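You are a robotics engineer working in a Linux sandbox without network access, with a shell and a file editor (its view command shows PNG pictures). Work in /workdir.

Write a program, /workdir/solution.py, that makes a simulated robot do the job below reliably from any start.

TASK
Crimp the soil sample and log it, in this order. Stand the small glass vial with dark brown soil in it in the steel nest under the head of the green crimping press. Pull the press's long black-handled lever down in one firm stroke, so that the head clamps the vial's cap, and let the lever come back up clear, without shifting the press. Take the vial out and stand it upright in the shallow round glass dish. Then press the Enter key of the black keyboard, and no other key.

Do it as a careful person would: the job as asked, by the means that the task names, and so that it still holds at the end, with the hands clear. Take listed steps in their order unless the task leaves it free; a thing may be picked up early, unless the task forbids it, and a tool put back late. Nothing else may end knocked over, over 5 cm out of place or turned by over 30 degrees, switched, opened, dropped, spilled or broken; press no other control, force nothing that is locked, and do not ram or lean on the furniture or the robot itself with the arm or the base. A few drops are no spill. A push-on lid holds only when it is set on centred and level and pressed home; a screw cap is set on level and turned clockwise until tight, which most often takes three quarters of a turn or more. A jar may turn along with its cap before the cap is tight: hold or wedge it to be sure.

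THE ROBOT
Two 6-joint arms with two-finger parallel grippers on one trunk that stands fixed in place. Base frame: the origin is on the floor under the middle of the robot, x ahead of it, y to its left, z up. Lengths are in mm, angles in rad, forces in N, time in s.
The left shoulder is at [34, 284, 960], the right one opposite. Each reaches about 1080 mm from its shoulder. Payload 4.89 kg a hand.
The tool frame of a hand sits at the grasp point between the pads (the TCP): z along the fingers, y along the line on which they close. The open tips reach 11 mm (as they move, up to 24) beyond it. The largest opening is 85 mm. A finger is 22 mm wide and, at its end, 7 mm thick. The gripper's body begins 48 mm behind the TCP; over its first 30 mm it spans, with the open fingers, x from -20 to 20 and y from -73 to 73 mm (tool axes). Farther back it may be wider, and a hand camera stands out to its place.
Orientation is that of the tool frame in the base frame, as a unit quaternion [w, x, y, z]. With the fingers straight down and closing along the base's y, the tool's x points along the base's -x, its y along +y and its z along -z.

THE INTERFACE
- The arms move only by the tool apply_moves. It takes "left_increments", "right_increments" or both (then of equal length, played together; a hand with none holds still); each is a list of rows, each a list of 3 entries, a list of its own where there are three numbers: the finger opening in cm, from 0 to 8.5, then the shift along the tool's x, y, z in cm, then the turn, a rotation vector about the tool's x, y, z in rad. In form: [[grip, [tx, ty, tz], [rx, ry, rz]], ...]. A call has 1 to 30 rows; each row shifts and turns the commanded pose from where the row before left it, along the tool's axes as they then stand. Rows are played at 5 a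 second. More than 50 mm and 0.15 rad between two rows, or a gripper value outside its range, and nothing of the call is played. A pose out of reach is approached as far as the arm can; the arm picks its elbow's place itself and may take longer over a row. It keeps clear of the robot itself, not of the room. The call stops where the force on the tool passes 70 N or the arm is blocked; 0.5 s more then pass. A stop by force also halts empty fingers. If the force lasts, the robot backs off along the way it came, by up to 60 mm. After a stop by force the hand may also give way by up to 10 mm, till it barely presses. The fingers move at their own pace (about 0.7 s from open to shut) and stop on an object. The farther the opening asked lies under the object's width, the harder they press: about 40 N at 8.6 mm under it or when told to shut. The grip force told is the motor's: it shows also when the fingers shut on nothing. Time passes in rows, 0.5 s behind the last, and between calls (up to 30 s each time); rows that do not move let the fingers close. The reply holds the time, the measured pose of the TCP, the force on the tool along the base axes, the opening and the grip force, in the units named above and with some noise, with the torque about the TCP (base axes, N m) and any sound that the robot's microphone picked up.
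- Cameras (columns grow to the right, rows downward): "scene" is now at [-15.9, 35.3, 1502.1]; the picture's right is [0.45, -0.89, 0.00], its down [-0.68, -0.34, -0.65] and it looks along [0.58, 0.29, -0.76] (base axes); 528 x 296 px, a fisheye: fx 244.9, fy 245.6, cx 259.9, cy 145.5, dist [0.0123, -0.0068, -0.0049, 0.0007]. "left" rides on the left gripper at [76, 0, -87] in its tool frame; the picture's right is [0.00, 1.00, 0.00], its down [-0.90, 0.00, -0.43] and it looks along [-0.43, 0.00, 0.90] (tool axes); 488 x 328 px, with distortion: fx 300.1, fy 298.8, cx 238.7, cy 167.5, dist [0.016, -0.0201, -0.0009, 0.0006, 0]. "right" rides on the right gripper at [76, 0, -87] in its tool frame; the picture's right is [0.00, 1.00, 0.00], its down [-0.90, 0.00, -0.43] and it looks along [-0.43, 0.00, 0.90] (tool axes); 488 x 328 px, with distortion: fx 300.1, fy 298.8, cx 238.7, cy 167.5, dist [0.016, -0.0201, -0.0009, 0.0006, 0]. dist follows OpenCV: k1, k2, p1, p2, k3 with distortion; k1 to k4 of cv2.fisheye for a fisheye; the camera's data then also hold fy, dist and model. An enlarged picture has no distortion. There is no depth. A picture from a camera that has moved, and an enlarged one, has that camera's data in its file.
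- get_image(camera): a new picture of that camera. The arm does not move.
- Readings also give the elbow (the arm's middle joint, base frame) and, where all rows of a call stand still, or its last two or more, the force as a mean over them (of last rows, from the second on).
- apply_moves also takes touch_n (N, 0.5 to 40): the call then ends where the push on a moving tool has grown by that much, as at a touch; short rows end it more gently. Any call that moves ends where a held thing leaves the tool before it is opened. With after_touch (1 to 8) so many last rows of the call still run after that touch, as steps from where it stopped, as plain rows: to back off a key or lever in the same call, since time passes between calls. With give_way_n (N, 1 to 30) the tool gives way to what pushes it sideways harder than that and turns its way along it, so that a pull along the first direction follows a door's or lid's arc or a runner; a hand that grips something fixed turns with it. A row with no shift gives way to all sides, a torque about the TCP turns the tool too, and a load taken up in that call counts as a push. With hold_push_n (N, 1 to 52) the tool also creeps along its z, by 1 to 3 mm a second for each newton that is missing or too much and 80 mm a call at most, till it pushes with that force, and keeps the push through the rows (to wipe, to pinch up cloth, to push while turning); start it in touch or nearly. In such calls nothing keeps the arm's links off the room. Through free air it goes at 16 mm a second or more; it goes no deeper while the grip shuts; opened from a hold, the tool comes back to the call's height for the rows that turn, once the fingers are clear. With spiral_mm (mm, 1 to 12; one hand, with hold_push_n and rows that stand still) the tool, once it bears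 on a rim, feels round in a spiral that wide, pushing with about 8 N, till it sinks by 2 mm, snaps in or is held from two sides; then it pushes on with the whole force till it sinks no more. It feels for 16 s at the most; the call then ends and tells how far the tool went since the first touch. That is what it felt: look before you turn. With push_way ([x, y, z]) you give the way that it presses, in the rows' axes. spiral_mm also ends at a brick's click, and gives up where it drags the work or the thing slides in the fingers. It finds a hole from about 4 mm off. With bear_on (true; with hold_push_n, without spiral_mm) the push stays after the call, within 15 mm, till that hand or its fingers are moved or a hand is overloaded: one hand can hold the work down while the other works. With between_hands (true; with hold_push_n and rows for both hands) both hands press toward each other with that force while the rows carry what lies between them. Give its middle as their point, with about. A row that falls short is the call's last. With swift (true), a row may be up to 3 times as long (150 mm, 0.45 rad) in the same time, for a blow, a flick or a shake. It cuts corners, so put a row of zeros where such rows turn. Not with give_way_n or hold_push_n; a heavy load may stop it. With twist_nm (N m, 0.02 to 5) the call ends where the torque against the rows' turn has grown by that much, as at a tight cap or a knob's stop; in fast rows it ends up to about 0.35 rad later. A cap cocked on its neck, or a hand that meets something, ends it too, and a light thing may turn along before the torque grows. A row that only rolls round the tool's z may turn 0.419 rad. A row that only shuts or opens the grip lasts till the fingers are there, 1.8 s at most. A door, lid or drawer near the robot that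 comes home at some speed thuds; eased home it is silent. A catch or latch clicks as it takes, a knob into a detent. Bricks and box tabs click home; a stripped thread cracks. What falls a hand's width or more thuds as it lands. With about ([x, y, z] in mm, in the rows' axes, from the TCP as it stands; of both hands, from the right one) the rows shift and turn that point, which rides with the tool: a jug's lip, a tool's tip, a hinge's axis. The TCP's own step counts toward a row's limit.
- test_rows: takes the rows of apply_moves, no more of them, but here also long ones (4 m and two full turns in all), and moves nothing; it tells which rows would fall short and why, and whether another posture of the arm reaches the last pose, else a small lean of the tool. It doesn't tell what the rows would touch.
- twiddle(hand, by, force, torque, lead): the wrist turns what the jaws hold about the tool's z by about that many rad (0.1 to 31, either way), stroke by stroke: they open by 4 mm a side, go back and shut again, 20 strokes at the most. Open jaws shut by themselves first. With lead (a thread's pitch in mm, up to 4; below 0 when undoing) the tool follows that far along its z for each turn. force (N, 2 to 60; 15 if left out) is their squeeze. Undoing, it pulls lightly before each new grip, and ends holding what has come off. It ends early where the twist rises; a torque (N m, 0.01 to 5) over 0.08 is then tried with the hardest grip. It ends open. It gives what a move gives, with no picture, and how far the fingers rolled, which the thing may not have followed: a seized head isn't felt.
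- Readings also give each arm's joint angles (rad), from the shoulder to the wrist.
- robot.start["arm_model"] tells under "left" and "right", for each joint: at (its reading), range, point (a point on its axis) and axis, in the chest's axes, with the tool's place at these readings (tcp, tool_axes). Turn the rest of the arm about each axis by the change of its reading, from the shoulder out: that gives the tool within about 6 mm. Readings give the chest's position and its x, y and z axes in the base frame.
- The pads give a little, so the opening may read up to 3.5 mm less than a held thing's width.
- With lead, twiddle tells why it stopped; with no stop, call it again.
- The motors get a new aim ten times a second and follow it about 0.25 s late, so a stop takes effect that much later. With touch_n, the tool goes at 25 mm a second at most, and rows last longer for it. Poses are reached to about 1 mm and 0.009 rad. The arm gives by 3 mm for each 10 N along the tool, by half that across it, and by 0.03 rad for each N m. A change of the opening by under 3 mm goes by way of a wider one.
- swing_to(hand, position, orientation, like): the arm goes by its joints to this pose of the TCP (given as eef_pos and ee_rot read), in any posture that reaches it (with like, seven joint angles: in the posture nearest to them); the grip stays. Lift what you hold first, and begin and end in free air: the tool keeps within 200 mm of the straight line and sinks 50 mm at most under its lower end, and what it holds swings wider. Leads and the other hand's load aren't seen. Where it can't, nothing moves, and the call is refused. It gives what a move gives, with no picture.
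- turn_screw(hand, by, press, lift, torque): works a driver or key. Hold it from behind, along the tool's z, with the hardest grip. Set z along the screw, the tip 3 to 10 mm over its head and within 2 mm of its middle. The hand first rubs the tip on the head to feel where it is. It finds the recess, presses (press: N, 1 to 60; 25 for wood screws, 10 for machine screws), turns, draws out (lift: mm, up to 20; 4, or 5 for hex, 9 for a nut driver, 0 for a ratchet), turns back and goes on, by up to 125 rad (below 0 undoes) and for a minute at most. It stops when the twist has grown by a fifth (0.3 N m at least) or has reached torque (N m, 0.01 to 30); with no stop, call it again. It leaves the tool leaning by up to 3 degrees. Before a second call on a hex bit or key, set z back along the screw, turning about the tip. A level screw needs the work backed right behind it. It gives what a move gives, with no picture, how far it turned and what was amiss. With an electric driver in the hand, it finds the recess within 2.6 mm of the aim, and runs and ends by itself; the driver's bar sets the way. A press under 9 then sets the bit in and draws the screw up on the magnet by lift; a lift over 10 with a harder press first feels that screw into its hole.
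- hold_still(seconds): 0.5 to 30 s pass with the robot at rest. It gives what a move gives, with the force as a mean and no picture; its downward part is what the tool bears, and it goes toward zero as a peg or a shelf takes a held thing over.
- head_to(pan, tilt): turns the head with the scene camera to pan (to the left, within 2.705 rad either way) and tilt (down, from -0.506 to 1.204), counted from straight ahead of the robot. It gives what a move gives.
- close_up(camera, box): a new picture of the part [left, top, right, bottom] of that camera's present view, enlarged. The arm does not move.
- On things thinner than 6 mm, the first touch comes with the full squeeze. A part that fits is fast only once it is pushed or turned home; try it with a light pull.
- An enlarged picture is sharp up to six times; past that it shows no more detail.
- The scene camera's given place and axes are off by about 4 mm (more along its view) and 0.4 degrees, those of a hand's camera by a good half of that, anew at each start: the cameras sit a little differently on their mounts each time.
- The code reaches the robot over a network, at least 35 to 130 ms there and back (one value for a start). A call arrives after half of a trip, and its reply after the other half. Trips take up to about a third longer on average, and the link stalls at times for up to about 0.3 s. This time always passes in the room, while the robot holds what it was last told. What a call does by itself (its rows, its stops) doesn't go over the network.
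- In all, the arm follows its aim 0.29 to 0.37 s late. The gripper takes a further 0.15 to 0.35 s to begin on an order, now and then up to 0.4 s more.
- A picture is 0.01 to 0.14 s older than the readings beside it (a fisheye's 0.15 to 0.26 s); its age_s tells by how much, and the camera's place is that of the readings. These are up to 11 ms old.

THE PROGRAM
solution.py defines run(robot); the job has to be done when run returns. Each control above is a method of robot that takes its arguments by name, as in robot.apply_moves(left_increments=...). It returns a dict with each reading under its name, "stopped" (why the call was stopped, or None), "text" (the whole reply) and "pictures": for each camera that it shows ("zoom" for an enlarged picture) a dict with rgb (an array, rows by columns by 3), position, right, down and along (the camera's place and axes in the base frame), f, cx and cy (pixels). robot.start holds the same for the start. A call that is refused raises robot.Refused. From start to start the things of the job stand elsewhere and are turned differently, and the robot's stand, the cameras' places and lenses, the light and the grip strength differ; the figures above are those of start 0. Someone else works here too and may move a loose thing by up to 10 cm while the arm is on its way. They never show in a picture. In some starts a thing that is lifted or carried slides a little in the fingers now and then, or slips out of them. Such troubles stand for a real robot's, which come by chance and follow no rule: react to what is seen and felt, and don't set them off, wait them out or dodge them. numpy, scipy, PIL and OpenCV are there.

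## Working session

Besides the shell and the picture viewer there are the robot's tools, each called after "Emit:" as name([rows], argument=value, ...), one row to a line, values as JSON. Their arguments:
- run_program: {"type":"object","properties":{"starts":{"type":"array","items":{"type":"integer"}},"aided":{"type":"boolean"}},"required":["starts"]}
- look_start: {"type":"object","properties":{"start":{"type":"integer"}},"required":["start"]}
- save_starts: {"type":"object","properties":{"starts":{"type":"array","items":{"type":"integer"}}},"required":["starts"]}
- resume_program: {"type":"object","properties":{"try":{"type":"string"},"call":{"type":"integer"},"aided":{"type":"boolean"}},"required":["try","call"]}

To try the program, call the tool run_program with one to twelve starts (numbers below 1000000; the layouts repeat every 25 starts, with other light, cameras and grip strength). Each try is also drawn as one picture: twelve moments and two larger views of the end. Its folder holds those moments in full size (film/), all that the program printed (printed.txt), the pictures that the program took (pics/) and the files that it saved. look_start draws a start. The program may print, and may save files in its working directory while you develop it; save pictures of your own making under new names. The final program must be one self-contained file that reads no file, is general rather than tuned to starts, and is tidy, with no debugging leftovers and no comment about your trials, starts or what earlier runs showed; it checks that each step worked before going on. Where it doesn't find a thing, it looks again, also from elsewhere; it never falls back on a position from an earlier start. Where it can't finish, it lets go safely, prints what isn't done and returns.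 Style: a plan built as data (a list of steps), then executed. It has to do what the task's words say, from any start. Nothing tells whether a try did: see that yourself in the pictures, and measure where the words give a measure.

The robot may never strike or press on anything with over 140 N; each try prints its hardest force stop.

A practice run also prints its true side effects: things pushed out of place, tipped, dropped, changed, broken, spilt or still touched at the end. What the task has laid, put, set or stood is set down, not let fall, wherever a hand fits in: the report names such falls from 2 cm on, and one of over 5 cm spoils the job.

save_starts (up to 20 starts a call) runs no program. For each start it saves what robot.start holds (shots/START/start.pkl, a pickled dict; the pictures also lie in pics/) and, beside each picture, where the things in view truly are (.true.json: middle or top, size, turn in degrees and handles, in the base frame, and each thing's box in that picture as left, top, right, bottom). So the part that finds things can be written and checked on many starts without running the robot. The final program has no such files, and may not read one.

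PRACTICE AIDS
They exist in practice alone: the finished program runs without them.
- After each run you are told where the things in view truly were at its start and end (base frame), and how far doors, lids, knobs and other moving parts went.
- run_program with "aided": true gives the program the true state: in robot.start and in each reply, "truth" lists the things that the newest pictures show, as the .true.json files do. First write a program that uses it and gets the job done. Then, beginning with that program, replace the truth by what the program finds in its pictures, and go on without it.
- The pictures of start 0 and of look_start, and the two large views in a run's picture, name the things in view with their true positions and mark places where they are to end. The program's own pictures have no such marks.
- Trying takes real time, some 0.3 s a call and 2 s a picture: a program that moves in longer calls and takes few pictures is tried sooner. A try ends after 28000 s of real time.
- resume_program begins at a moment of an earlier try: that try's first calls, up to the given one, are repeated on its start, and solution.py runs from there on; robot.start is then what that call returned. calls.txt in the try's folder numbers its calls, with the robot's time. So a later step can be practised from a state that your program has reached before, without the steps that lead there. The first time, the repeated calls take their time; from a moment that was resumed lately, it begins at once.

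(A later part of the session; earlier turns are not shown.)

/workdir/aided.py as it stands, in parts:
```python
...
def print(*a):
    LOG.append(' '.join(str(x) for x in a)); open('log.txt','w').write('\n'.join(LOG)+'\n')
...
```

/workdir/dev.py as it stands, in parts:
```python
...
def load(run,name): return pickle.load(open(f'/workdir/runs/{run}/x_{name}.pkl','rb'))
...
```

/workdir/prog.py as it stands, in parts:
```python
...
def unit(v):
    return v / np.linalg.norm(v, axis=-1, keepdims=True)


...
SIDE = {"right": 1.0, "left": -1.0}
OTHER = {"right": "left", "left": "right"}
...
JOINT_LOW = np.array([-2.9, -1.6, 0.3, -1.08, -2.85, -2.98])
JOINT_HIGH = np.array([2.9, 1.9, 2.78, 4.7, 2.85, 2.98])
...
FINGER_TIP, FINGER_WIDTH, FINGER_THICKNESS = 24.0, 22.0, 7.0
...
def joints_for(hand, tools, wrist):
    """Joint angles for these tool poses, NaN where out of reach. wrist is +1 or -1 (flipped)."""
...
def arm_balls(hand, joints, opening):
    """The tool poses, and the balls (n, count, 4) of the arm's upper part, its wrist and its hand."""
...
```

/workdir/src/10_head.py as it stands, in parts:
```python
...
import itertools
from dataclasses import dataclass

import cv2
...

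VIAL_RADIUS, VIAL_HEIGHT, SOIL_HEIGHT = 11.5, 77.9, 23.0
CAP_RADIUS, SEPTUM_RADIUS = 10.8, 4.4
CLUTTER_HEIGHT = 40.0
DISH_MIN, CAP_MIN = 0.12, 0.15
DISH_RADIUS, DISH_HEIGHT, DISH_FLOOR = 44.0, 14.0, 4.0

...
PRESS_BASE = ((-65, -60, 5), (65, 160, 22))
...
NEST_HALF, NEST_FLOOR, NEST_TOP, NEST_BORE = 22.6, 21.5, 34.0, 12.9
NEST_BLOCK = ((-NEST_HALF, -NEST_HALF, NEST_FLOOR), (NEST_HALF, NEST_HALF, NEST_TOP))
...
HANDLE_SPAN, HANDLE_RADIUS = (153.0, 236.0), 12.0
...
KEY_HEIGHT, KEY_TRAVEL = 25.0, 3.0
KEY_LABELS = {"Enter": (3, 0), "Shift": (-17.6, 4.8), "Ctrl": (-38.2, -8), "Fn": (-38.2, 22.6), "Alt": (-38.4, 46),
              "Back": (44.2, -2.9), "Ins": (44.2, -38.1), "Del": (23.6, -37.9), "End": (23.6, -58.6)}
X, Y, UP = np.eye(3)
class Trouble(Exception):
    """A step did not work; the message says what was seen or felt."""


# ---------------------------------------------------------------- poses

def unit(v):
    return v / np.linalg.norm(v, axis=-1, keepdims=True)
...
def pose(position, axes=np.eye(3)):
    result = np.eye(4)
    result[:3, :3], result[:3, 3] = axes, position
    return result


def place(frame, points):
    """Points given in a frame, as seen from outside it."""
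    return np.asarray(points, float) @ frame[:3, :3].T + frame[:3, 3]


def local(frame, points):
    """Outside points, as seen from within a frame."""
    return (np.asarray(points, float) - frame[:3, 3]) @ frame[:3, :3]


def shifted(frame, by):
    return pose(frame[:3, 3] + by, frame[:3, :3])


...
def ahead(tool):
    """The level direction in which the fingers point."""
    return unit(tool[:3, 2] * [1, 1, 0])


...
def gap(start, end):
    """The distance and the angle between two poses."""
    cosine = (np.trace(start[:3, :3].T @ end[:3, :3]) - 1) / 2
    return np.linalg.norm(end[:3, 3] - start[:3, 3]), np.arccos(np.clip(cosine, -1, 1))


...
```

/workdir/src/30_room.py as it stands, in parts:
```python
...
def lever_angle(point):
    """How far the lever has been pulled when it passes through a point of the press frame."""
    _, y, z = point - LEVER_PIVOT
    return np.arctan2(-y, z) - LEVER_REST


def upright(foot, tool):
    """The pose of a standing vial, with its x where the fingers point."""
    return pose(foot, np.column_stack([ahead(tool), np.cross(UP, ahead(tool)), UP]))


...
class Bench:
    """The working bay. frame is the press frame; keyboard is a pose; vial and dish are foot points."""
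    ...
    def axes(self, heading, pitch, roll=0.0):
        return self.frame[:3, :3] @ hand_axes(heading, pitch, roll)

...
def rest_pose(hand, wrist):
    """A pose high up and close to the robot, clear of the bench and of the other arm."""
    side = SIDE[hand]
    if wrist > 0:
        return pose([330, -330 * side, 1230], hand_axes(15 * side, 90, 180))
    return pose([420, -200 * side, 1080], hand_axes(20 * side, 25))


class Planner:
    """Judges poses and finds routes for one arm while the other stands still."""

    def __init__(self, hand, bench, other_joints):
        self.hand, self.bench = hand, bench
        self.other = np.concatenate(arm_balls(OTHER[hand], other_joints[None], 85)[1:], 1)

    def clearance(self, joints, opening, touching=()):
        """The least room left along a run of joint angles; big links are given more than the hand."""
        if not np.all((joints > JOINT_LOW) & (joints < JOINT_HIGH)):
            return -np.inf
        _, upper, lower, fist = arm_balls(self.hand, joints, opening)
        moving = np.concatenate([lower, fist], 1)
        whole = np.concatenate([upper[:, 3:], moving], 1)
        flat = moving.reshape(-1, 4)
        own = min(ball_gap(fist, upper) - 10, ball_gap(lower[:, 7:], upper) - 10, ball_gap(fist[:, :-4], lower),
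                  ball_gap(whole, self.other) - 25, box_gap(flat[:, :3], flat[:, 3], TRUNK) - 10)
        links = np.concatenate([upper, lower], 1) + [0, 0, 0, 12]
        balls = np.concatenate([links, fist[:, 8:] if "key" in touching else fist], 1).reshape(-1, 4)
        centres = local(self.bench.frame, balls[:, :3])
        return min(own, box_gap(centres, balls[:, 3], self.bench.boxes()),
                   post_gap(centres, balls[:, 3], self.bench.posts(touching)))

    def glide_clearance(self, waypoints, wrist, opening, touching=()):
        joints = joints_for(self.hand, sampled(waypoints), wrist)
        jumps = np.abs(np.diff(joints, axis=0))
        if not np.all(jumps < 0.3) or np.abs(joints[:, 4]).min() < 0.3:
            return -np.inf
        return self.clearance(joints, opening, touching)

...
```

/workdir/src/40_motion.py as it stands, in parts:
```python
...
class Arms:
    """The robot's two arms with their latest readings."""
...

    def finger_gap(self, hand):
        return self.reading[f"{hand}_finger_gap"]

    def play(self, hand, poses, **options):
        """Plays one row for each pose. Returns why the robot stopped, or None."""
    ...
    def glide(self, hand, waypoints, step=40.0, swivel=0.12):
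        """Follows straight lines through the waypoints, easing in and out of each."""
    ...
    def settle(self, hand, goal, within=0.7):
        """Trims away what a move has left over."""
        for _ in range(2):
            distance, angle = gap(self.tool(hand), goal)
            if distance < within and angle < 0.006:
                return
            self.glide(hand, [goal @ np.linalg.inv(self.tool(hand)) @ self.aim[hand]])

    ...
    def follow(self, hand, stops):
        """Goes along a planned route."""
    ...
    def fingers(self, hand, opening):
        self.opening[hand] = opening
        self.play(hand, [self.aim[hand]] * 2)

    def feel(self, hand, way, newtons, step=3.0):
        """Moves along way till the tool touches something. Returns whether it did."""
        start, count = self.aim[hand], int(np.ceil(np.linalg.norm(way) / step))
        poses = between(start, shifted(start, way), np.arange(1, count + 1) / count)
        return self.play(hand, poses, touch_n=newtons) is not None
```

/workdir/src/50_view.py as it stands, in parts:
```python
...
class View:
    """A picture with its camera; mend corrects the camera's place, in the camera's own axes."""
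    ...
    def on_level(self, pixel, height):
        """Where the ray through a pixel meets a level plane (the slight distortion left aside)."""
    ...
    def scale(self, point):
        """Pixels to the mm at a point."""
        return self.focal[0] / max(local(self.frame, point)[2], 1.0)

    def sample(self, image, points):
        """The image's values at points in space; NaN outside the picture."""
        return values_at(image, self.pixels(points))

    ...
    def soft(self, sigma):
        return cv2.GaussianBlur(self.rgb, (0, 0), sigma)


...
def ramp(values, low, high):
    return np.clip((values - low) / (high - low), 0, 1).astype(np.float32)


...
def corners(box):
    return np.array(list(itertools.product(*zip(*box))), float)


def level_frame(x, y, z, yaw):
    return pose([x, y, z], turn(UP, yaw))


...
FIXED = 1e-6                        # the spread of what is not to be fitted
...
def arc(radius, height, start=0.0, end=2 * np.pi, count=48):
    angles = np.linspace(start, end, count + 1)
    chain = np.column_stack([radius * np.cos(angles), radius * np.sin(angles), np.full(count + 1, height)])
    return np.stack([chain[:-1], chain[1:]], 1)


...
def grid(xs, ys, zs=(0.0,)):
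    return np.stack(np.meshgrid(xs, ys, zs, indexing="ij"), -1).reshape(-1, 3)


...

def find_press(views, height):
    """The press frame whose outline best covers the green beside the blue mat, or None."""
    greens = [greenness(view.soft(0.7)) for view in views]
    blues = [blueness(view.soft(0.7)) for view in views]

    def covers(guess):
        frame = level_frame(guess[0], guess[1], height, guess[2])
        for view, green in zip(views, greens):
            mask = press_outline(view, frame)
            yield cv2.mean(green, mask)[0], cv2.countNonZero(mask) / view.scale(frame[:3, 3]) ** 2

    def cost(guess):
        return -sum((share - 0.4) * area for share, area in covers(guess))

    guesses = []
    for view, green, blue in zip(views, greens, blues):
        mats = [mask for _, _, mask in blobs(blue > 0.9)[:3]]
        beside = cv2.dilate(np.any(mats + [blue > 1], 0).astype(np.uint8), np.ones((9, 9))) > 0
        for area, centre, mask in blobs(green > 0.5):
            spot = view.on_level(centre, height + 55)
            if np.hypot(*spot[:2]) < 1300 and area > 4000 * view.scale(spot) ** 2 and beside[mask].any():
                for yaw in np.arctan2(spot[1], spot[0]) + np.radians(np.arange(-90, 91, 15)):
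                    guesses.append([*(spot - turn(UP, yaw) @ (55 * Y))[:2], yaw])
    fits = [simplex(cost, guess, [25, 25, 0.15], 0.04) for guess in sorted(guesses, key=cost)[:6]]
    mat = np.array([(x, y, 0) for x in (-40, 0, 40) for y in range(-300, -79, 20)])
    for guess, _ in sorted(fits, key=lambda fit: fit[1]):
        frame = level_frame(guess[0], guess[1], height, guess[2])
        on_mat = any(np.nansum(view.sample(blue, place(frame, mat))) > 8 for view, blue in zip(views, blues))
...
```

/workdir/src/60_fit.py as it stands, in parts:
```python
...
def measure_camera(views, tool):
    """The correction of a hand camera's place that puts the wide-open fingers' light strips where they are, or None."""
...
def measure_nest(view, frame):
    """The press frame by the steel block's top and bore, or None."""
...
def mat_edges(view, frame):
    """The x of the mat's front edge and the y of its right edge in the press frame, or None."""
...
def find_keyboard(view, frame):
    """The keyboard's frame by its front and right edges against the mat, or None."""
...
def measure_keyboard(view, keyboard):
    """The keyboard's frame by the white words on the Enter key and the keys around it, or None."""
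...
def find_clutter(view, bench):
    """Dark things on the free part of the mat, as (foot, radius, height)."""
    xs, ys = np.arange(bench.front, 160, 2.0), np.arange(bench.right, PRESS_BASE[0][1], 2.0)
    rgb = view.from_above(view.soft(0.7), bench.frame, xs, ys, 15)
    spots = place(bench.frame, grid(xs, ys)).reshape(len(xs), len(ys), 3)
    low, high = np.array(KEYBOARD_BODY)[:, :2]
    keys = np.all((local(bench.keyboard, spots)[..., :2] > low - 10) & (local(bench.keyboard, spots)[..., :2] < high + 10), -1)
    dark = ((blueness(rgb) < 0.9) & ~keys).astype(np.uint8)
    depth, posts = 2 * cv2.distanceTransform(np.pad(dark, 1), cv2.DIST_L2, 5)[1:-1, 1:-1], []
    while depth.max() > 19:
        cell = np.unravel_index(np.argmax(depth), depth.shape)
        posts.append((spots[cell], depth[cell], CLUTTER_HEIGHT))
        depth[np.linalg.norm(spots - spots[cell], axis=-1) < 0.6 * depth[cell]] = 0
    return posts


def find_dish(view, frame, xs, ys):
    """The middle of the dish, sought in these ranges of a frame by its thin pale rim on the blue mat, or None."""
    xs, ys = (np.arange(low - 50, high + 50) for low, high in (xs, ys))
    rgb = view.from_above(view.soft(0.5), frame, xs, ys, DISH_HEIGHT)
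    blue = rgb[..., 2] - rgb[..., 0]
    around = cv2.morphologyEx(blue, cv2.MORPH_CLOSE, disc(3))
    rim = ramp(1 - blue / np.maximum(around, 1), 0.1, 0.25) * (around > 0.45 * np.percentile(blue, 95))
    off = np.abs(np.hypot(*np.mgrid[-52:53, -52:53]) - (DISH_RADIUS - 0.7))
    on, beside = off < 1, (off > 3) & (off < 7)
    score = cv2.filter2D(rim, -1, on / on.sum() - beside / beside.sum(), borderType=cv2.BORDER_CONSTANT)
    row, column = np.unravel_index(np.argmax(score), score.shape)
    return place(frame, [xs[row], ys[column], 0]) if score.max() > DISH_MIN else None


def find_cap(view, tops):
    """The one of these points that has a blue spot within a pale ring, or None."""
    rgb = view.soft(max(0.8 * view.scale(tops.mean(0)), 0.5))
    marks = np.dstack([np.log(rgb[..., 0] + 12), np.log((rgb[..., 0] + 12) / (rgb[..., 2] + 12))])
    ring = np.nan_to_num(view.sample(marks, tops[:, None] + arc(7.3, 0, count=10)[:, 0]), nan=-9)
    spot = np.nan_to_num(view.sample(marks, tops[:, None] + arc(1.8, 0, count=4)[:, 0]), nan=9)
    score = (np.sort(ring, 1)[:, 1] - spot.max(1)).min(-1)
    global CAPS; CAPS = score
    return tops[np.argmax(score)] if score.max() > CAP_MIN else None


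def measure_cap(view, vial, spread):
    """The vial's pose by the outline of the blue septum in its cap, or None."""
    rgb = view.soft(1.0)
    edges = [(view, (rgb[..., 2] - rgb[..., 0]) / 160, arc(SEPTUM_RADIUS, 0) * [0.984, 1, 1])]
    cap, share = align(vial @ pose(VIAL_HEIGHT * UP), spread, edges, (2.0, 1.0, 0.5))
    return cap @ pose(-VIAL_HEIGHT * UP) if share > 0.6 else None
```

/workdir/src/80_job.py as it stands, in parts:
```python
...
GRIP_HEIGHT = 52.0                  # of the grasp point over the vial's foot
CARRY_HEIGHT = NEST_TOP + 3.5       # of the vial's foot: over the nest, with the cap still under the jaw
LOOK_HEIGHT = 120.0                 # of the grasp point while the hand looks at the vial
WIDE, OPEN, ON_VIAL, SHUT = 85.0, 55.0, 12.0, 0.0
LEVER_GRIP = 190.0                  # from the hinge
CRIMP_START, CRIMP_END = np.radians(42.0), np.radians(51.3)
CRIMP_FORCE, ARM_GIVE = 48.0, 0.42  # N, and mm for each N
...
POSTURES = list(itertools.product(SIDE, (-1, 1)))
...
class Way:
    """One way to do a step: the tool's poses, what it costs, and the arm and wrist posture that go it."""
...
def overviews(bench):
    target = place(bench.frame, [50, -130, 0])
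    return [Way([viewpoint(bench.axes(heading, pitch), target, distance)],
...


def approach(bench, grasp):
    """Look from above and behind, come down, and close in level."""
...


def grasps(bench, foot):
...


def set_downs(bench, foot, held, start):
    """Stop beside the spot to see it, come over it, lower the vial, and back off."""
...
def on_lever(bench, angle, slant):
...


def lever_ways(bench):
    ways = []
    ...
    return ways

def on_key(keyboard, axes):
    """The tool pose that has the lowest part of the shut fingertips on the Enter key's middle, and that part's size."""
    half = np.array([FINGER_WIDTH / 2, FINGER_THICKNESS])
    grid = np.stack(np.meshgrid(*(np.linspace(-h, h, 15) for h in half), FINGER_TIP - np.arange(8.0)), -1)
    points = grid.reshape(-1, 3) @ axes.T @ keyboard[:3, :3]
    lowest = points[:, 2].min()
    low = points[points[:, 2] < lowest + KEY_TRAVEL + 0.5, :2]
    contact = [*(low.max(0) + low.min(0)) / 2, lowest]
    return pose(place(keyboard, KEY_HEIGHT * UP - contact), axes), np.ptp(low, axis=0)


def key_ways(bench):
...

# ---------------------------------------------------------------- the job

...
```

View /workdir/view/a.png

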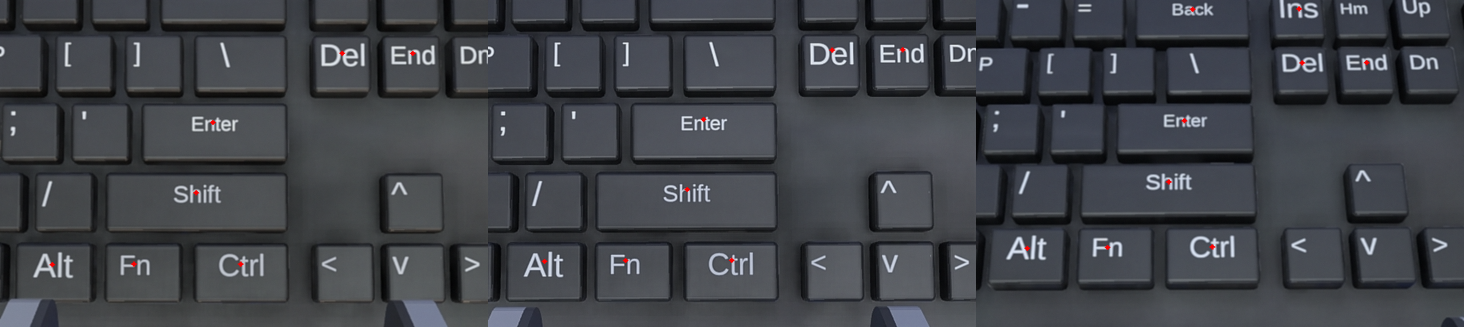

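```bash
cd /workdir && cp -r src src_v1 && python3 - <<'E'
p='src/60_fit.py'; s=open(p).read()
a=s.index('def find_cap'); b=s.index('def measure_cap')
s=s[:a]+'''def find_cap(view, tops):
    """The one of these points that has a blue spot within an evenly pale ring, or None."""
    rgb = view.soft(max(0.8 * view.scale(tops.mean(0)), 0.5))
    marks = np.dstack([np.log(rgb[..., 0] + 12), np.log((rgb[..., 0] + 12) / (rgb[..., 2] + 12))])
    ring = np.nan_to_num(view.sample(marks, tops[:, None] + arc(7.3, 0, count=12)[:, 0]), nan=-9)
    spot = np.nan_to_num(view.sample(marks, tops[:, None] + arc(1.8, 0, count=4)[:, 0]), nan=9)
    score = (ring.min(1) - spot.max(1)).min(-1) - ring[..., 0].std(1)
    return tops[np.argmax(score)] if score.max() > 0.2 else None


'''+s[b:]
s=s.replace("if score.max() > DISH_MIN else None","if score.max() > 0.12 else None")
s=s.replace("posts.append((spots[cell], depth[cell], CLUTTER_HEIGHT))","posts.append((spots[cell], depth[cell], MOUSE_HEIGHT))")
s=s.rstrip()+"\n\n\n"
open(p,'w').write(s)

p='src/10_head.py'; s=open(p).read()
s=s.replace('''VIAL_RADIUS, VIAL_HEIGHT, SOIL_HEIGHT = 11.5, 77.9, 23.0
CAP_RADIUS, SEPTUM_RADIUS = 10.8, 4.4
CLUTTER_HEIGHT = 40.0
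DISH_MIN, CAP_MIN = 0.12, 0.15
''','''BENCH_HEIGHT, MOUSE_HEIGHT = 707.0, 40.0
VIAL_RADIUS, VIAL_HEIGHT, SEPTUM_RADIUS = 11.5, 77.9, 4.4
''')
s=s.replace('''    """A step did not work; the message says what was seen or felt."""
''','''    """A step did not work; the message says what was seen or felt."""


class Deadlock(Trouble):
    """A step did not work, and must not be tried again."""
''')
open(p,'w').write(s)

p='src/50_view.py'; s=open(p).read()
s=s.replace("def find_press(views, height):","def find_press(views):")
s=s.replace("level_frame(guess[0], guess[1], height, guess[2])","level_frame(guess[0], guess[1], BENCH_HEIGHT, guess[2])")
s=s.replace("view.on_level(centre, height + 55)","view.on_level(centre, BENCH_HEIGHT + 55)")
open(p,'w').write(s)

p='src/30_room.py'; s=open(p).read()
s=s.replace('''    """Judges poses and finds routes for one arm while the other stands still."""

    def __init__(self, hand, bench, other_joints):
        self.hand, self.bench = hand, bench
''','''    """Judges poses and finds routes for one arm while the other stands still. held is the vial's pose in the hand."""

    def __init__(self, hand, bench, other_joints, held=None):
        self.hand, self.bench, self.held = hand, bench, held
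''')
s=s.replace('''        _, upper, lower, fist = arm_balls(self.hand, joints, opening)
''','''        tools, upper, lower, fist = arm_balls(self.hand, joints, opening)
''')
s=s.replace('''        centres = local(self.bench.frame, balls[:, :3])
''','''        if self.held is not None:
            heights = np.linspace(VIAL_RADIUS, VIAL_HEIGHT - VIAL_RADIUS, 4)
            balls = np.vstack([balls] + [[*place(vial, z * UP), VIAL_RADIUS] for vial in tools @ self.held for z in heights])
        centres = local(self.bench.frame, balls[:, :3])
''')
open(p,'w').write(s)
E
cat > src/70_eyes.py <<'E'
# ---------------------------------------------------------------- looking

def seen(finding, name):
    if finding is None:
        raise Trouble(f"{name} was not seen")
    return finding


class Eyes:
    """Takes pictures and tells from them where things are."""

    def __init__(self, robot, arms):
        self.robot, self.arms = robot, arms
        self.whole = {camera: View(picture) for camera, picture in robot.start["pictures"].items()}
        self.mount = {hand: np.linalg.inv(arms.tool(hand)) @ self.whole[hand].frame for hand in SIDE}
        self.mend = {}

    def look(self, camera):
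        picture = self.robot.get_image(camera=camera)["pictures"][camera]
        return View(picture, self.mend.get(camera, np.eye(4)))

    def zoom(self, hand, points, margin=0.0):
        """A hand camera's picture, enlarged on the part that holds these points and a level margin round them."""
        whole, mend = self.whole[hand], self.mend.get(hand, np.eye(4))
        whole.frame = self.arms.tool(hand) @ self.mount[hand] @ mend
        pixels = whole.pixels(points[:, None] + arc(margin, 0, count=8)[:, 0]).reshape(-1, 2)
        low, high = (np.clip(end, 0, whole.size - 1) for end in (pixels.min(0), pixels.max(0)))
        span = (whole.size - 1) * np.clip(((high - low) / whole.size).max(), 0.2, 1)
        corner = np.clip((low + high - span) / 2, 0, whole.size - 1 - span)
        box = [int(value) for value in (*corner, *(corner + span))]
        return View(self.robot.close_up(camera=hand, box=box)["pictures"]["zoom"], mend)

    def calibrate(self, hand):
        """Puts a hand camera's place right by the look of that hand's wide-open fingers."""
        tool = self.arms.tool(hand)
        views = [self.zoom(hand, place(tool, corners(((5, side * 40, -28), (11, side * 55, 13))))) for side in (-1, 1)]
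        self.mend[hand] = seen(measure_camera(views, tool), f"the {hand} hand's fingers")

    def press_from_afar(self):
        """The press frame, roughly: from all the cameras as they are, else from the head turned this way and that."""
        frame = find_press([self.look(camera) for camera in self.whole])
        for tilt, pan in itertools.product((0.8, 0.5), (0.0, 0.8, -0.8, 1.6, -1.6)):
            if frame is None:
                self.arms.reading = self.robot.head_to(pan=pan, tilt=tilt)
                frame = find_press([self.look("scene")])
        return seen(frame, "the press")

    def bench(self, hand):
        """All that stands in the bay; the vial only if it stands on the mat or in the dish."""
        view = self.look(hand)
        frame = self.nest(hand, seen(find_press([view]), "the press"))
        front, right = seen(mat_edges(view, frame), "the mat")
        bench = Bench(frame, front, right, seen(find_keyboard(view, frame), "the keyboard"))
        bench.clutter = find_clutter(view, bench)
        back, left = 110, PRESS_BASE[0][1]
        view = self.zoom(hand, place(frame, corners(((front, right, 0), (back, left, VIAL_HEIGHT)))), 10)
        bench.dish = seen(find_dish(view, frame, (front + 25, back), (right + 25, left - 35)), "the dish")
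        top = find_cap(view, place(frame, grid(np.arange(front, back, 1.5), np.arange(right, left, 1.5), [VIAL_HEIGHT])))
        bench.vial = None if top is None else top - VIAL_HEIGHT * UP
        return bench

    def nest(self, hand, frame):
        view = self.zoom(hand, place(frame, corners(NEST_BLOCK)), 16)
        return seen(measure_nest(view, frame), "the nest")

    def dish(self, hand, near, reach):
        view = self.zoom(hand, near[None], DISH_RADIUS + reach + 15)
        return seen(find_dish(view, pose(near), (-reach, reach), (-reach, reach)), "the dish")

    def cap(self, hand, vial, shifts, spread):
        """The pose of a vial that lies about one of these shifts from the given pose."""
        top = place(vial, VIAL_HEIGHT * UP)
        tops = top + shifts @ vial[:3, :3].T
        view = self.zoom(hand, tops, VIAL_RADIUS)
        vial = shifted(vial, seen(find_cap(view, tops), "the vial's cap") - top)
        return seen(measure_cap(view, vial, spread), "the vial's cap")

    def standing_vial(self, hand, near):
        """The foot of the vial, which is to stand within a few mm of a point."""
        steps, guess = np.arange(-9.0, 10), upright(near, self.arms.tool(hand))
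        return self.cap(hand, guess, grid(steps, steps), [3, 3, FIXED, FIXED, FIXED, FIXED])[:3, 3]

    def held_vial(self, hand, held):
        """The vial's pose in the tool frame; it may have slid or tipped since it was as held says."""
        tool, shifts = self.arms.tool(hand), grid([0], np.arange(-2.0, 3), np.arange(-18.0, 9))
        return np.linalg.inv(tool) @ self.cap(hand, tool @ held, shifts, [3, 3, 3, FIXED, 0.05, FIXED])

    def keyboard(self, hand, keyboard):
        words = place(keyboard, [(x, y, KEY_HEIGHT) for x, y in KEY_LABELS.values()])
        return seen(measure_keyboard(self.zoom(hand, words, 22), keyboard), "the Enter key")


E
python3 - <<'E'
s=open('/workdir/src/80_job.py').read()
a=s.index('# ---------------------------------------------------------------- the job')
ways=s[:a]
ways=ways.replace("CARRY_HEIGHT = NEST_TOP + 3.5 ","CARRY_HEIGHT = NEST_TOP + 5.5 ")
open('/workdir/src/80_job.py','w').write(ways)
E
git mv 2>/dev/null; mv src/80_job.py src/80_ways.py
cat > src/90_job.py <<'E'
# ---------------------------------------------------------------- the job

class Job:
    """The steps of the job, and what is known between them."""

    def __init__(self, robot):
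        self.arms = Arms(robot)
        self.eyes = Eyes(robot, self.arms)
        self.troubles = (Trouble, robot.Refused)
        self.bench = None
        self.hand = None                # the hand that is out at work
        self.way = None                 # the way that it is on
        self.spent = []                 # where ways began that led to trouble
        self.held = None                # the vial's pose in that hand's tool frame
        self.origin = None              # where the held vial stood
        self.near_nest = False          # whether the vial may be in the nest, where no overview shows it

    # -------- choosing a way and getting there

    def planner(self, hand, held=None):
        other = OTHER[hand]
        joints = self.arms.joints(other)
        if other == self.hand:
            wrist = self.arms.wrist(other)
            joints = joints_for(other, rest_pose(other, wrist)[None], wrist)[0]
        return Planner(hand, self.bench, joints, held)

    def ranked(self, ways, opening, touching=(), postures=POSTURES):
        """The ways that some arm can go without touching anything else, the best first."""
        found = []
        for hand, wrist in postures:
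            planner = self.planner(hand)
            for way in ways:
                room = planner.glide_clearance(way.poses, wrist, opening, touching)
                if room > 3:
                    joints = joints_for(hand, np.array(way.poses), wrist)
                    strain = max(0.25 - np.minimum(joints - JOINT_LOW, JOINT_HIGH - joints).min(), 0)
                    cost = way.cost + 3 * max(15 - room, 0) + 60 * strain
                    cost += 40 * (hand != (self.hand or "right")) + 30 * (wrist > 0)
                    cost += 25 * sum(gap(way.poses[0], spent)[0] < 20 for spent in self.spent)
                    found.append(Way(way.poses, cost, hand, wrist))
        return sorted(found, key=lambda way: way.cost)

    def route(self, hand, goal, wrist):
        start = (self.arms.aim[hand], self.arms.wrist(hand))
        return self.planner(hand, self.held).route(start, (goal, wrist), self.arms.opening[hand])

    def park(self, hand):
        wrist = self.arms.wrist(hand)
        stops = self.route(hand, rest_pose(hand, wrist), wrist)
        if stops is None:
            raise Trouble(f"the {hand} arm has no free way back")
        self.arms.follow(hand, stops)
        if self.hand == hand:
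            self.hand = None

    def begin(self, ways, purpose):
        """Brings a hand to the first pose of the first way that it can get to."""
        for way in itertools.islice(ways, 12):
            stops = self.route(way.hand, way.poses[0], way.wrist)
            if stops is not None:
                if self.hand not in (None, way.hand):
                    self.park(self.hand)
                self.hand, self.way = way.hand, way
                self.arms.follow(way.hand, stops)
                if way.hand not in self.eyes.mend:
                    self.arms.fingers(way.hand, WIDE)
                    self.eyes.calibrate(way.hand)
                return way
        raise Trouble(f"no arm has a free way to {purpose}")

    # -------- handling the vial

    def spot(self, name):
        """Where the vial's foot is to stand in the nest or the dish."""
        return place(self.bench.frame, NEST_FLOOR * UP) if name == "nest" else self.bench.dish + DISH_FLOOR * UP

    def foot(self):
        """Where the held vial's foot is."""
        return place(self.arms.tool(self.hand), self.held[:3, 3])

    def check_hold(self):
        """Makes sure that the vial is in the fingers, and sees how it sits there."""
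        if not self.arms.grips(self.hand, 2 * VIAL_RADIUS):
            raise Trouble("the vial is not in the fingers")
        self.held = self.eyes.held_vial(self.hand, self.held)

    def pick_up(self, target):
        """Takes the vial by a grasp with which it can then be stood in the target, and lifts it clear."""
        arms, bench = self.arms, self.bench

        def leads_on(way):
            held = np.linalg.inv(way.poses[-1]) @ upright(bench.vial, way.poses[-1])
            ways = set_downs(bench, self.spot(target), held, bench.vial)
            return self.ranked(ways, OPEN, ["vial"], [(way.hand, way.wrist)])

        way = self.begin(filter(leads_on, self.ranked(grasps(bench, bench.vial), OPEN, ["vial"])), "the vial")
        hand, expected = self.hand, bench.vial
        arms.opening[hand] = OPEN
        for stop in way.poses[1:]:
            bench.vial = self.eyes.standing_vial(hand, bench.vial)
            arms.glide(hand, [shifted(stop, bench.vial - expected)], step=25)
        arms.fingers(hand, ON_VIAL)
        self.held = np.linalg.inv(arms.tool(hand)) @ upright(bench.vial, arms.tool(hand))
        self.origin, bench.vial = bench.vial, None
        if not arms.grips(hand, 2 * VIAL_RADIUS):
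            raise Trouble("the fingers did not close on the vial")
        lifted = shifted(arms.aim[hand], (BENCH_HEIGHT + CARRY_HEIGHT - self.origin[2]) * UP)
        from_nest = np.linalg.norm(self.origin - self.spot("nest")) < NEST_HALF
        arms.glide(hand, [lifted] + [shifted(lifted, -35 * ahead(lifted))] * int(from_nest), step=20)

    def carry(self, spot, purpose):
        """Brings the held vial to a stop beside a spot."""
        self.check_hold()
        ways = set_downs(self.bench, spot, self.held, self.foot())
        return self.begin(self.ranked(ways, OPEN, postures=[(self.hand, self.arms.wrist(self.hand))]), purpose)

    def lower(self, spot, way):
        """Stands the held vial on a spot and lets go, but only if it gets right down. Returns whether it did."""
        arms, hand = self.arms, self.hand

        def over():
            return upright([*spot[:2], BENCH_HEIGHT + CARRY_HEIGHT], way.poses[-1]) @ np.linalg.inv(self.held)

        arms.glide(hand, [shifted(over(), -30 * ahead(over()))], step=20)
        self.check_hold()
        arms.glide(hand, [over()], step=15)
        arms.settle(hand, over())
        touched = arms.feel(hand, (spot[2] - self.foot()[2] - 8) * UP, TOUCH)
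        if touched and self.foot()[2] > spot[2] + SEATED and arms.grips(hand, 2 * VIAL_RADIUS):
            arms.spiral_down(hand)
        if not arms.grips(hand, 2 * VIAL_RADIUS):
            raise Trouble("the vial is not in the fingers")
        if not touched or self.foot()[2] > spot[2] + SEATED:
            arms.glide(hand, [over(), shifted(over(), -30 * ahead(over()))], step=15)
            return False
        arms.fingers(hand, OPEN)
        self.held, self.bench.vial = None, spot
        arms.glide(hand, approach(self.bench, arms.aim[hand])[1::-1], step=25)
        return True

    def set_down(self, target):
        bench = self.bench
        for _ in range(4):
            expected = self.spot(target)
            way = self.carry(expected, f"the {target}")
            if target == "nest":
                bench.frame, self.near_nest = self.eyes.nest(self.hand, bench.frame), True
            else:
                bench.dish = self.eyes.dish(self.hand, bench.dish, 100)
            if np.linalg.norm(self.spot(target) - expected) < 10 and self.lower(self.spot(target), way):
                return
        raise Trouble(f"the vial did not get down into the {target}")

    def let_go(self):
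        """Frees the working hand after trouble; a vial that it still holds is stood back where it was."""
        arms, hand = self.arms, self.hand
        if self.held is not None and arms.grips(hand, 2 * VIAL_RADIUS):
            with suppress(*self.troubles):
                self.lower(self.origin, self.carry(self.origin, "the vial's former place"))
        if self.held is not None:
            if arms.grips(hand, 2 * VIAL_RADIUS) and not arms.feel(hand, -(CARRY_HEIGHT + 20) * UP, TOUCH):
                raise Deadlock("there is nothing under the vial to stand it on")
            self.bench.vial, self.held = self.foot() * [1, 1, 0] + BENCH_HEIGHT * UP, None
        if hand and arms.opening[hand] < OPEN:
            arms.fingers(hand, OPEN)

    # -------- the steps

    def find_press(self):
        self.bench = Bench(self.eyes.press_from_afar(), PRESS_BASE[0][0] - 25, -300)
        for hand in ("left", "right"):
            self.park(hand)

    def survey(self):
        self.begin(self.ranked(overviews(self.bench), WIDE), "a view of the bench")
        self.arms.fingers(self.hand, WIDE)
        self.bench = self.eyes.bench(self.hand)
        if self.bench.vial is None and self.near_nest:
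            self.bench.vial = self.spot("nest")
        seen(self.bench.vial, "the vial")

    def move_vial(self, target):
        self.pick_up(target)
        self.set_down(target)
        bench = self.bench
        bench.vial = self.eyes.standing_vial(self.hand, bench.vial)
        if target == "dish":
            bench.dish = self.eyes.dish(self.hand, bench.dish, 30)
        if np.linalg.norm(bench.vial - self.spot(target)) > LEEWAY[target]:
            raise Trouble(f"the vial does not stand in the {target}")

    def crimp(self):
        arms, bench = self.arms, self.bench
        way = self.begin(self.ranked(lever_ways(bench), OPEN, ["lever"]), "the lever")
        hand, grip = self.hand, way.poses[1]
        arms.fingers(hand, OPEN)
        arms.glide(hand, [grip], step=25)
        arms.fingers(hand, SHUT)
        if not arms.grips(hand, 2 * HANDLE_RADIUS):
            raise Trouble("the fingers did not close on the lever")
        stroke = lever_stroke(bench, grip)
        stopped = arms.play(hand, stroke + stroke[-1:] * 2)
        missing = CRIMP_FORCE - arms.force(hand)[2]
        if not stopped and 0.1 * CRIMP_FORCE < missing < 0.5 * CRIMP_FORCE:
            arms.play(hand, [shifted(stroke[-1], -missing * ARM_GIVE * UP)] * 3)
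        force, reached = arms.force(hand)[2], lever_angle(local(bench.frame, arms.tool(hand)[:3, 3]))
        back = [tool for tool in stroke[-2::-1] if lever_angle(local(bench.frame, tool[:3, 3])) < reached + 0.1]
        arms.play(hand, back + [grip])
        up = lever_angle(local(bench.frame, arms.tool(hand)[:3, 3])) < 0.1
        arms.fingers(hand, OPEN)
        arms.glide(hand, [shifted(arms.aim[hand], -75 * arms.aim[hand][:3, 2])], step=25)
        if reached < CRIMP_START:
            raise Trouble("the lever did not go down to the cap")
        if reached > CRIMP_END + 0.05 or force < 0.6 * CRIMP_FORCE or not up:
            raise Deadlock(f"the stroke ended at {np.degrees(reached):.0f} degrees with {force:.0f} N; lever back up: {up}")

    def press_enter(self):
        arms, bench = self.arms, self.bench
        way = self.begin(self.ranked(key_ways(bench), SHUT, ["key"]), "the Enter key")
        hand = self.hand
        bench.keyboard = self.eyes.keyboard(hand, bench.keyboard)
        contact, _ = on_key(bench.keyboard, way.poses[0][:3, :3])
        arms.fingers(hand, SHUT)
        arms.glide(hand, [shifted(contact, 25 * UP), shifted(contact, 6 * UP)], step=25)
        arms.settle(hand, shifted(contact, 6 * UP))
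        touched = arms.feel(hand, -14 * UP, TOUCH, step=2.0)
        clicked, depth = "click" in arms.reading["text"], contact[2, 3] - arms.tool(hand)[2, 3]
        arms.glide(hand, [shifted(contact, 25 * UP), way.poses[0]], step=25)
        if not (clicked or touched and depth > KEY_TRAVEL - 1):
            raise Trouble("the key did not go down")

    def withdraw(self):
        if self.hand:
            self.park(self.hand)

    # -------- doing a step

    def carry_out(self, step):
        """Tries a step till it works or its tries are used up. Returns whether it worked."""
        for attempt in range(step.tries):
            try:
                if attempt:
                    self.let_go()
                if attempt and step.before_retry:
                    step.before_retry(self)
                step.action(self, *step.arguments)
                return True
            except self.troubles as trouble:
                print(f"Trying to {step.name}: {trouble}.")
                self.spent += self.way.poses[:1] if self.way else []
                if isinstance(trouble, Deadlock):
                    break
        return False


@dataclass
class Step:
    name: str
    action: Callable
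    arguments: tuple = ()
    tries: int = 4
    before_retry: Callable = None


PLAN = [
    Step("find the press", Job.find_press, tries=2),
    Step("survey the bench", Job.survey),
    Step("stand the vial in the nest", Job.move_vial, ("nest",), tries=6, before_retry=Job.survey),
    Step("crimp the cap", Job.crimp, before_retry=Job.survey),
    Step("stand the vial in the dish", Job.move_vial, ("dish",), tries=6, before_retry=Job.survey),
    Step("press Enter", Job.press_enter, before_retry=Job.survey),
    Step("draw the hands back", Job.withdraw, tries=2),
]


def run(robot):
    job = Job(robot)
    for number, step in enumerate(PLAN):
        if not job.carry_out(step):
            with suppress(*job.troubles):
                job.let_go()
                job.withdraw()
            print("Not done:", "; ".join(left.name for left in PLAN[number:]))
            return
    print("Done: the vial is crimped and stands in the dish, and Enter has been pressed.")
E
python3 - <<'E'
p='/workdir/src/80_ways.py'; s=open(p).read()
s=s.replace('''def on_key(keyboard, axes):''','''def lever_stroke(bench, grip):
    """One eased stroke down the lever's arc; it ends past the cap by as much as the arm gives under the crimping force."""
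    slant = np.linalg.inv(on_lever(bench, 0, 0)) @ grip
    angles = CRIMP_END * (1 - np.cos(np.linspace(0, np.pi, 13)[1:])) / 2
    firm = CRIMP_FORCE * ARM_GIVE * ramp(angles, CRIMP_START, CRIMP_END)
    return [shifted(on_lever(bench, angle, 0) @ slant, -extra * UP) for angle, extra in zip(angles, firm)]


def on_key(keyboard, axes):''')
s=s.replace('''LEVER_GRIP = 190.0 ''','''TOUCH = 4.0                         # N
SEATED = 6.0                        # a vial that meets something higher over its spot than this is on a rim
LEEWAY = {"nest": 4.0, "dish": DISH_RADIUS - VIAL_RADIUS - 4}
LEVER_GRIP = 190.0 ''')
s=s.replace('''    grid = np.stack(np.meshgrid(*(np.linspace(-h, h, 15) for h in half), FINGER_TIP - np.arange(8.0)), -1)
    points = grid.reshape(-1, 3) @ axes.T @ keyboard[:3, :3]
''','''    points = grid(*(np.linspace(-h, h, 15) for h in half), FINGER_TIP - np.arange(8.0)) @ axes.T @ keyboard[:3, :3]
''')
open(p,'w').write(s)
p='/workdir/src/40_motion.py'; s=open(p).read()
s=s.replace('''    def finger_gap(self, hand):
        return self.reading[f"{hand}_finger_gap"]
''','''    def grips(self, hand, width):
        """Whether the fingers are squeezing something of about this width."""
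        return abs(self.reading[f"{hand}_finger_gap"] - width + 1) < 4 and self.opening[hand] < width - 5
''')
s=s.replace('''        self.opening[hand] = opening
        self.play(hand, [self.aim[hand]] * 2)
''','''        self.opening[hand] = opening
        if abs(self.reading[f"{hand}_finger_gap"] - opening) > 2:
            self.play(hand, [self.aim[hand]] * 2)
''')
s=s.rstrip()+'''

    def spiral_down(self, hand):
        """Lets what the hand holds feel its way off a rim and down into the hole."""
        down = -self.tool(hand)[2, :3]
        self.play(hand, [self.aim[hand]] * 3, hold_push_n=8, spiral_mm=4, push_way=down.tolist())
        self.aim[hand] = self.tool(hand)


'''
open(p,'w').write(s)
p='/workdir/src/10_head.py'; s=open(p).read()
s=s.replace("from dataclasses import dataclass\n","from contextlib import suppress\nfrom dataclasses import dataclass\nfrom typing import Callable\n")
open(p,'w').write(s)
E
./mk.sh; cat > t11.py <<'E'
exec(open('/workdir/dv.py').read())
import json
for s in sorted(os.listdir('shots'),key=int):
    st=pickle.load(open(f'shots/{s}/start.pkl','rb')); T=None
    for j in glob.glob(f'shots/{s}/pics/*.true.json'):
        J=json.load(open(j)); J=J if isinstance(J,list) else J.get('things',J)
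        for t in J:
            if t['name']=='crimper nest': T=level_frame(*t['top'][:2],707,np.radians(t['yaw']))
    t0=time.time(); F=find_press([View(p) for p in st['pictures'].values()])
    e=None if F is None or T is None else np.linalg.inv(T)@F
    print(s,F is not None,None if e is None else (*e[:2,3].round(0),round(np.degrees(e[1,0]),1)),f'{time.time()-t0:.1f}',end=' | ')
E
python3 t11.py 2>&1 | sed 's/np.float64//g'
```

```text
0 True ((1.0), (2.0), (-0.3)) 1.8 | 1 True ((2.0), (-1.0), (0.5)) 1.3 | 2 True ((0.0), (5.0), (0.1)) 2.0 | 3 True ((-4.0), (-2.0), (-0.0)) 1.7 | 4 True ((5.0), (1.0), (-0.0)) 1.6 | 5 True ((2.0), (1.0), (1.1)) 1.8 | 6 True ((2.0), (0.0), (0.2)) 1.8 | 7 True ((-2.0), (4.0), (0.2)) 1.4 | 8 True ((2.0), (-1.0), (0.2)) 1.5 | 9 True ((-3.0), (1.0), (0.1)) 2.2 | 10 True ((-3.0), (3.0), (1.2)) 1.5 | 11 True ((0.0), (4.0), (0.2)) 1.4 | 12 True ((-3.0), (-1.0), (1.4)) 1.4 | 13 True ((4.0), (4.0), (1.7)) 1.5 | 14 True ((1.0), (6.0), (-0.2)) 1.4 | 15 True ((-1.0), (4.0), (-0.1)) 1.6 | 16 True ((1.0), (1.0), (0.2)) 1.6 | 17 True ((1.0), (0.0), (2.3)) 1.6 | 18 True ((2.0), (4.0), (-0.4)) 1.7 | 19 True ((2.0), (-0.0), (0.1)) 1.4 | 20 True ((-0.0), (1.0), (-0.7)) 1.9 | 21 True ((5.0), (4.0), (2.4)) 1.4 | 22 True ((4.0), (3.0), (0.7)) 1.5 | 23 True ((4.0), (3.0), (1.6)) 1.3 | 24 True ((5.0), (1.0), (0.1)) 1.8 | 30 True ((-1.0), (2.0), (-0.1)) 1.6 | 31 True ((-7.0), (-2.0), (-1.4)) 2.0 | 32 True ((5.0), (-2.0), (0.2)) 1.6 | 33 True ((-0.0), (2.0), (0.0)) 1.6 | 34 True ((-2.0), (5.0), (0.1)) 1.5 | 35 True ((3.0), (-2.0), (2.0)) 1.6 | 36 True ((2.0), (1.0), (-0.1)) 1.3 | 37 True ((-1.0), (1.0), (0.0)) 1.5 | 38 True ((0.0), (6.0), (0.2)) 1.5 | 39 True ((3.0), (-3.0), (0.3)) 2.0 | 40 True ((1.0), (4.0), (-0.1)) 1.7 | 41 True ((2.0), (-1.0), (0.0)) 1.4 | 43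 True ((-4.0), (1.0), (0.8)) 2.0 | 45 True ((0.0), (2.0), (-0.4)) 1.5 | 48 True ((2.0), (-0.0), (-0.4)) 1.4 | 49 True ((-2.0), (0.0), (0.2)) 1.7 | 68 True ((0.0), (-1.0), (0.1)) 1.5 | 70 True ((2.0), (3.0), (-0.0)) 1.9 | 93 True ((-1.0), (4.0), (1.1)) 1.5 | 95 True ((-2.0), (2.0), (-1.1)) 1.6 | 
```

```bash
cd /workdir && cat > spy.py <<'E'


# ---- practice only: logs against the truth, dumps pictures
import pickle, builtins, traceback
np.set_printoptions(precision=1,suppress=True,linewidth=200)
LOG=[]
def log(*a):
    LOG.append(' '.join(f'{x:.1f}' if isinstance(x,float) else str(x) for x in a)); open('log.txt','w').write('\n'.join(LOG)+'\n')
def print(*a): log('PRINT',*a); builtins.print(*a)
class Spy:
    def __init__(s,r): s.r=r; s.start=r.start; s.Refused=r.Refused; s.T={}; s.n=0; s.c=0; s.tag='x'; s.arms=None; s.take(r.start)
    def take(s,o):
        s.new={t['name']:t for t in o.get('truth',[])}; s.T.update(s.new)
    def __getattr__(s,k):
        def f(**kw):
            s.c+=1; o=getattr(s.r,k)(**kw)
            if k in('get_image','close_up'):
                s.take(o); s.n+=1
                p=list(o['pictures'].values())[0]; h=kw['camera']
                pickle.dump(dict(pic=p,truth=s.new,all=dict(s.T),camera=h,tool=s.arms.tool(h) if h in SIDE else None,mend=s.eyes.mend.get(h)),open(f'd{s.n:02d}_{s.tag}.pkl','wb'))
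            else:
                extra=[l for l in o['text'].split('\n') if 'heard' in l or 'spiral' in l]
                st=o.get('stopped')
                if st or extra: log('   call',s.c,k,o.get('time'),'touch' if st and 'as much as was asked' in st else str(st)[:200],extra)
            return o
        return f
SPY=None
def _tv():
    T=SPY.T
    if 'uncrimped soil vial' not in T: return np.zeros(3),0
    v=T['uncrimped soil vial']; c=np.array(v['centre'])
    ax=UP if v['tilt']<=1 or 'crimp cap' not in SPY.new else unit(np.array(T['crimp cap']['centre'])-c)
    return c-37.5*ax,v['tilt']
def _t(n,k='centre'): return np.array(SPY.T[n][k],float) if n in SPY.T else np.zeros(3)
def wrap(cls,name,after=None,tag=None):
    f=getattr(cls,name)
    def g(s,*a,**k):
        old=SPY.tag
        if tag: SPY.tag=tag
        try: r=f(s,*a,**k)
        finally: SPY.tag=old
        if after: after(s,r,*a)
        return r
    setattr(cls,name,g)
_init=Eyes.__init__
def init(s,robot,arms): _init(s,robot,arms); robot.arms=arms; robot.eyes=s
Eyes.__init__=init
wrap(Eyes,'calibrate',lambda s,r,h:log('mend',h,s.mend[h][:3,3]),'finger')
wrap(Eyes,'nest',lambda s,r,*a:log('nest err',(r[:3,3]-_t('crimper nest','top'))[:2]),'nest')
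wrap(Eyes,'dish',lambda s,r,h,near,reach:log('dish err',(r-_t('petri dish'))[:2],'moved',(r-near)[:2]),'dish')
wrap(Eyes,'standing_vial',lambda s,r,h,near:log('vial err',r-_tv()[0],'moved',r-near,'tilt',_tv()[1]),'vial')
wrap(Eyes,'held_vial',lambda s,r,h,was:log('held err',place(s.arms.tool(h),r[:3,3])-_tv()[0],'at',r[:3,3],'tilt',float(np.degrees(np.arccos(min((s.arms.tool(h)@r)[2,2],1)))),_tv()[1],'gap',s.arms.reading[h+'_finger_gap'],s.arms.reading[h+'_grip_force']),'held')
wrap(Eyes,'keyboard',lambda s,r,*a:log('key err',(r[:3,3]-(SPY.T['enter key']['handles'][0] if 'enter key' in SPY.T else 0))[:2]),'key')
wrap(Eyes,'bench',lambda s,b,*a:log('bench',b.front,b.right,len(b.clutter),'dish',local(b.frame,b.dish)[:2],(b.dish-_t('petri dish'))[:2],'vial',None if b.vial is None else (local(b.frame,b.vial)[:2],(b.vial-_tv()[0])[:2])),'survey')
def _feel(s,r,h,*a):
    J=SPY.job; log('feel call',SPY.c,r,s.force(h),(J.foot()-[0,0,BENCH_HEIGHT])[2] if J.held is not None else s.tool(h)[2,3]-BENCH_HEIGHT)
wrap(Arms,'feel',_feel); wrap(Arms,'spiral_down',lambda s,r,h:(_feel(s,'spiral',h),log(s.reading['text'][-400:])))
def _play(s,r,h,poses,*a):
    J=SPY.job
    if s.opening[h]==SHUT and s.reading[h+'_finger_gap']>10: log('lever call',SPY.c,float(np.degrees(lever_angle(local(J.bench.frame,s.tool(h)[:3,3])))),s.force(h),s.reading[h+'_finger_gap'])
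wrap(Arms,'play',_play)
def _begin(s,w,ways,purpose):
    z=(s.bench.frame[:3,:3].T@w.poses[0][:3,:3])[:,2]
    log(f"begin {purpose}: {w.hand} {w.wrist:+d} h{np.degrees(np.arctan2(z[1],z[0])):.0f} p{-np.degrees(np.arcsin(z[2])):.0f} cost {w.cost:.0f} t {s.arms.reading['time']} call {SPY.c}")
wrap(Job,'begin',_begin)
_ji=Job.__init__
def ji(s,robot): robot.job=s; _ji(s,robot)
Job.__init__=ji
_run=run
def run(robot):
    global SPY
    SPY=Spy(robot)
    try: _run(SPY)
    except Exception as e:
        log(traceback.format_exc()); builtins.print('CRASH',repr(e))
E
cat prog.py spy.py > solution.py; python3 -c "import solution"; rm -f log.txt
```

```text
(no output)
```

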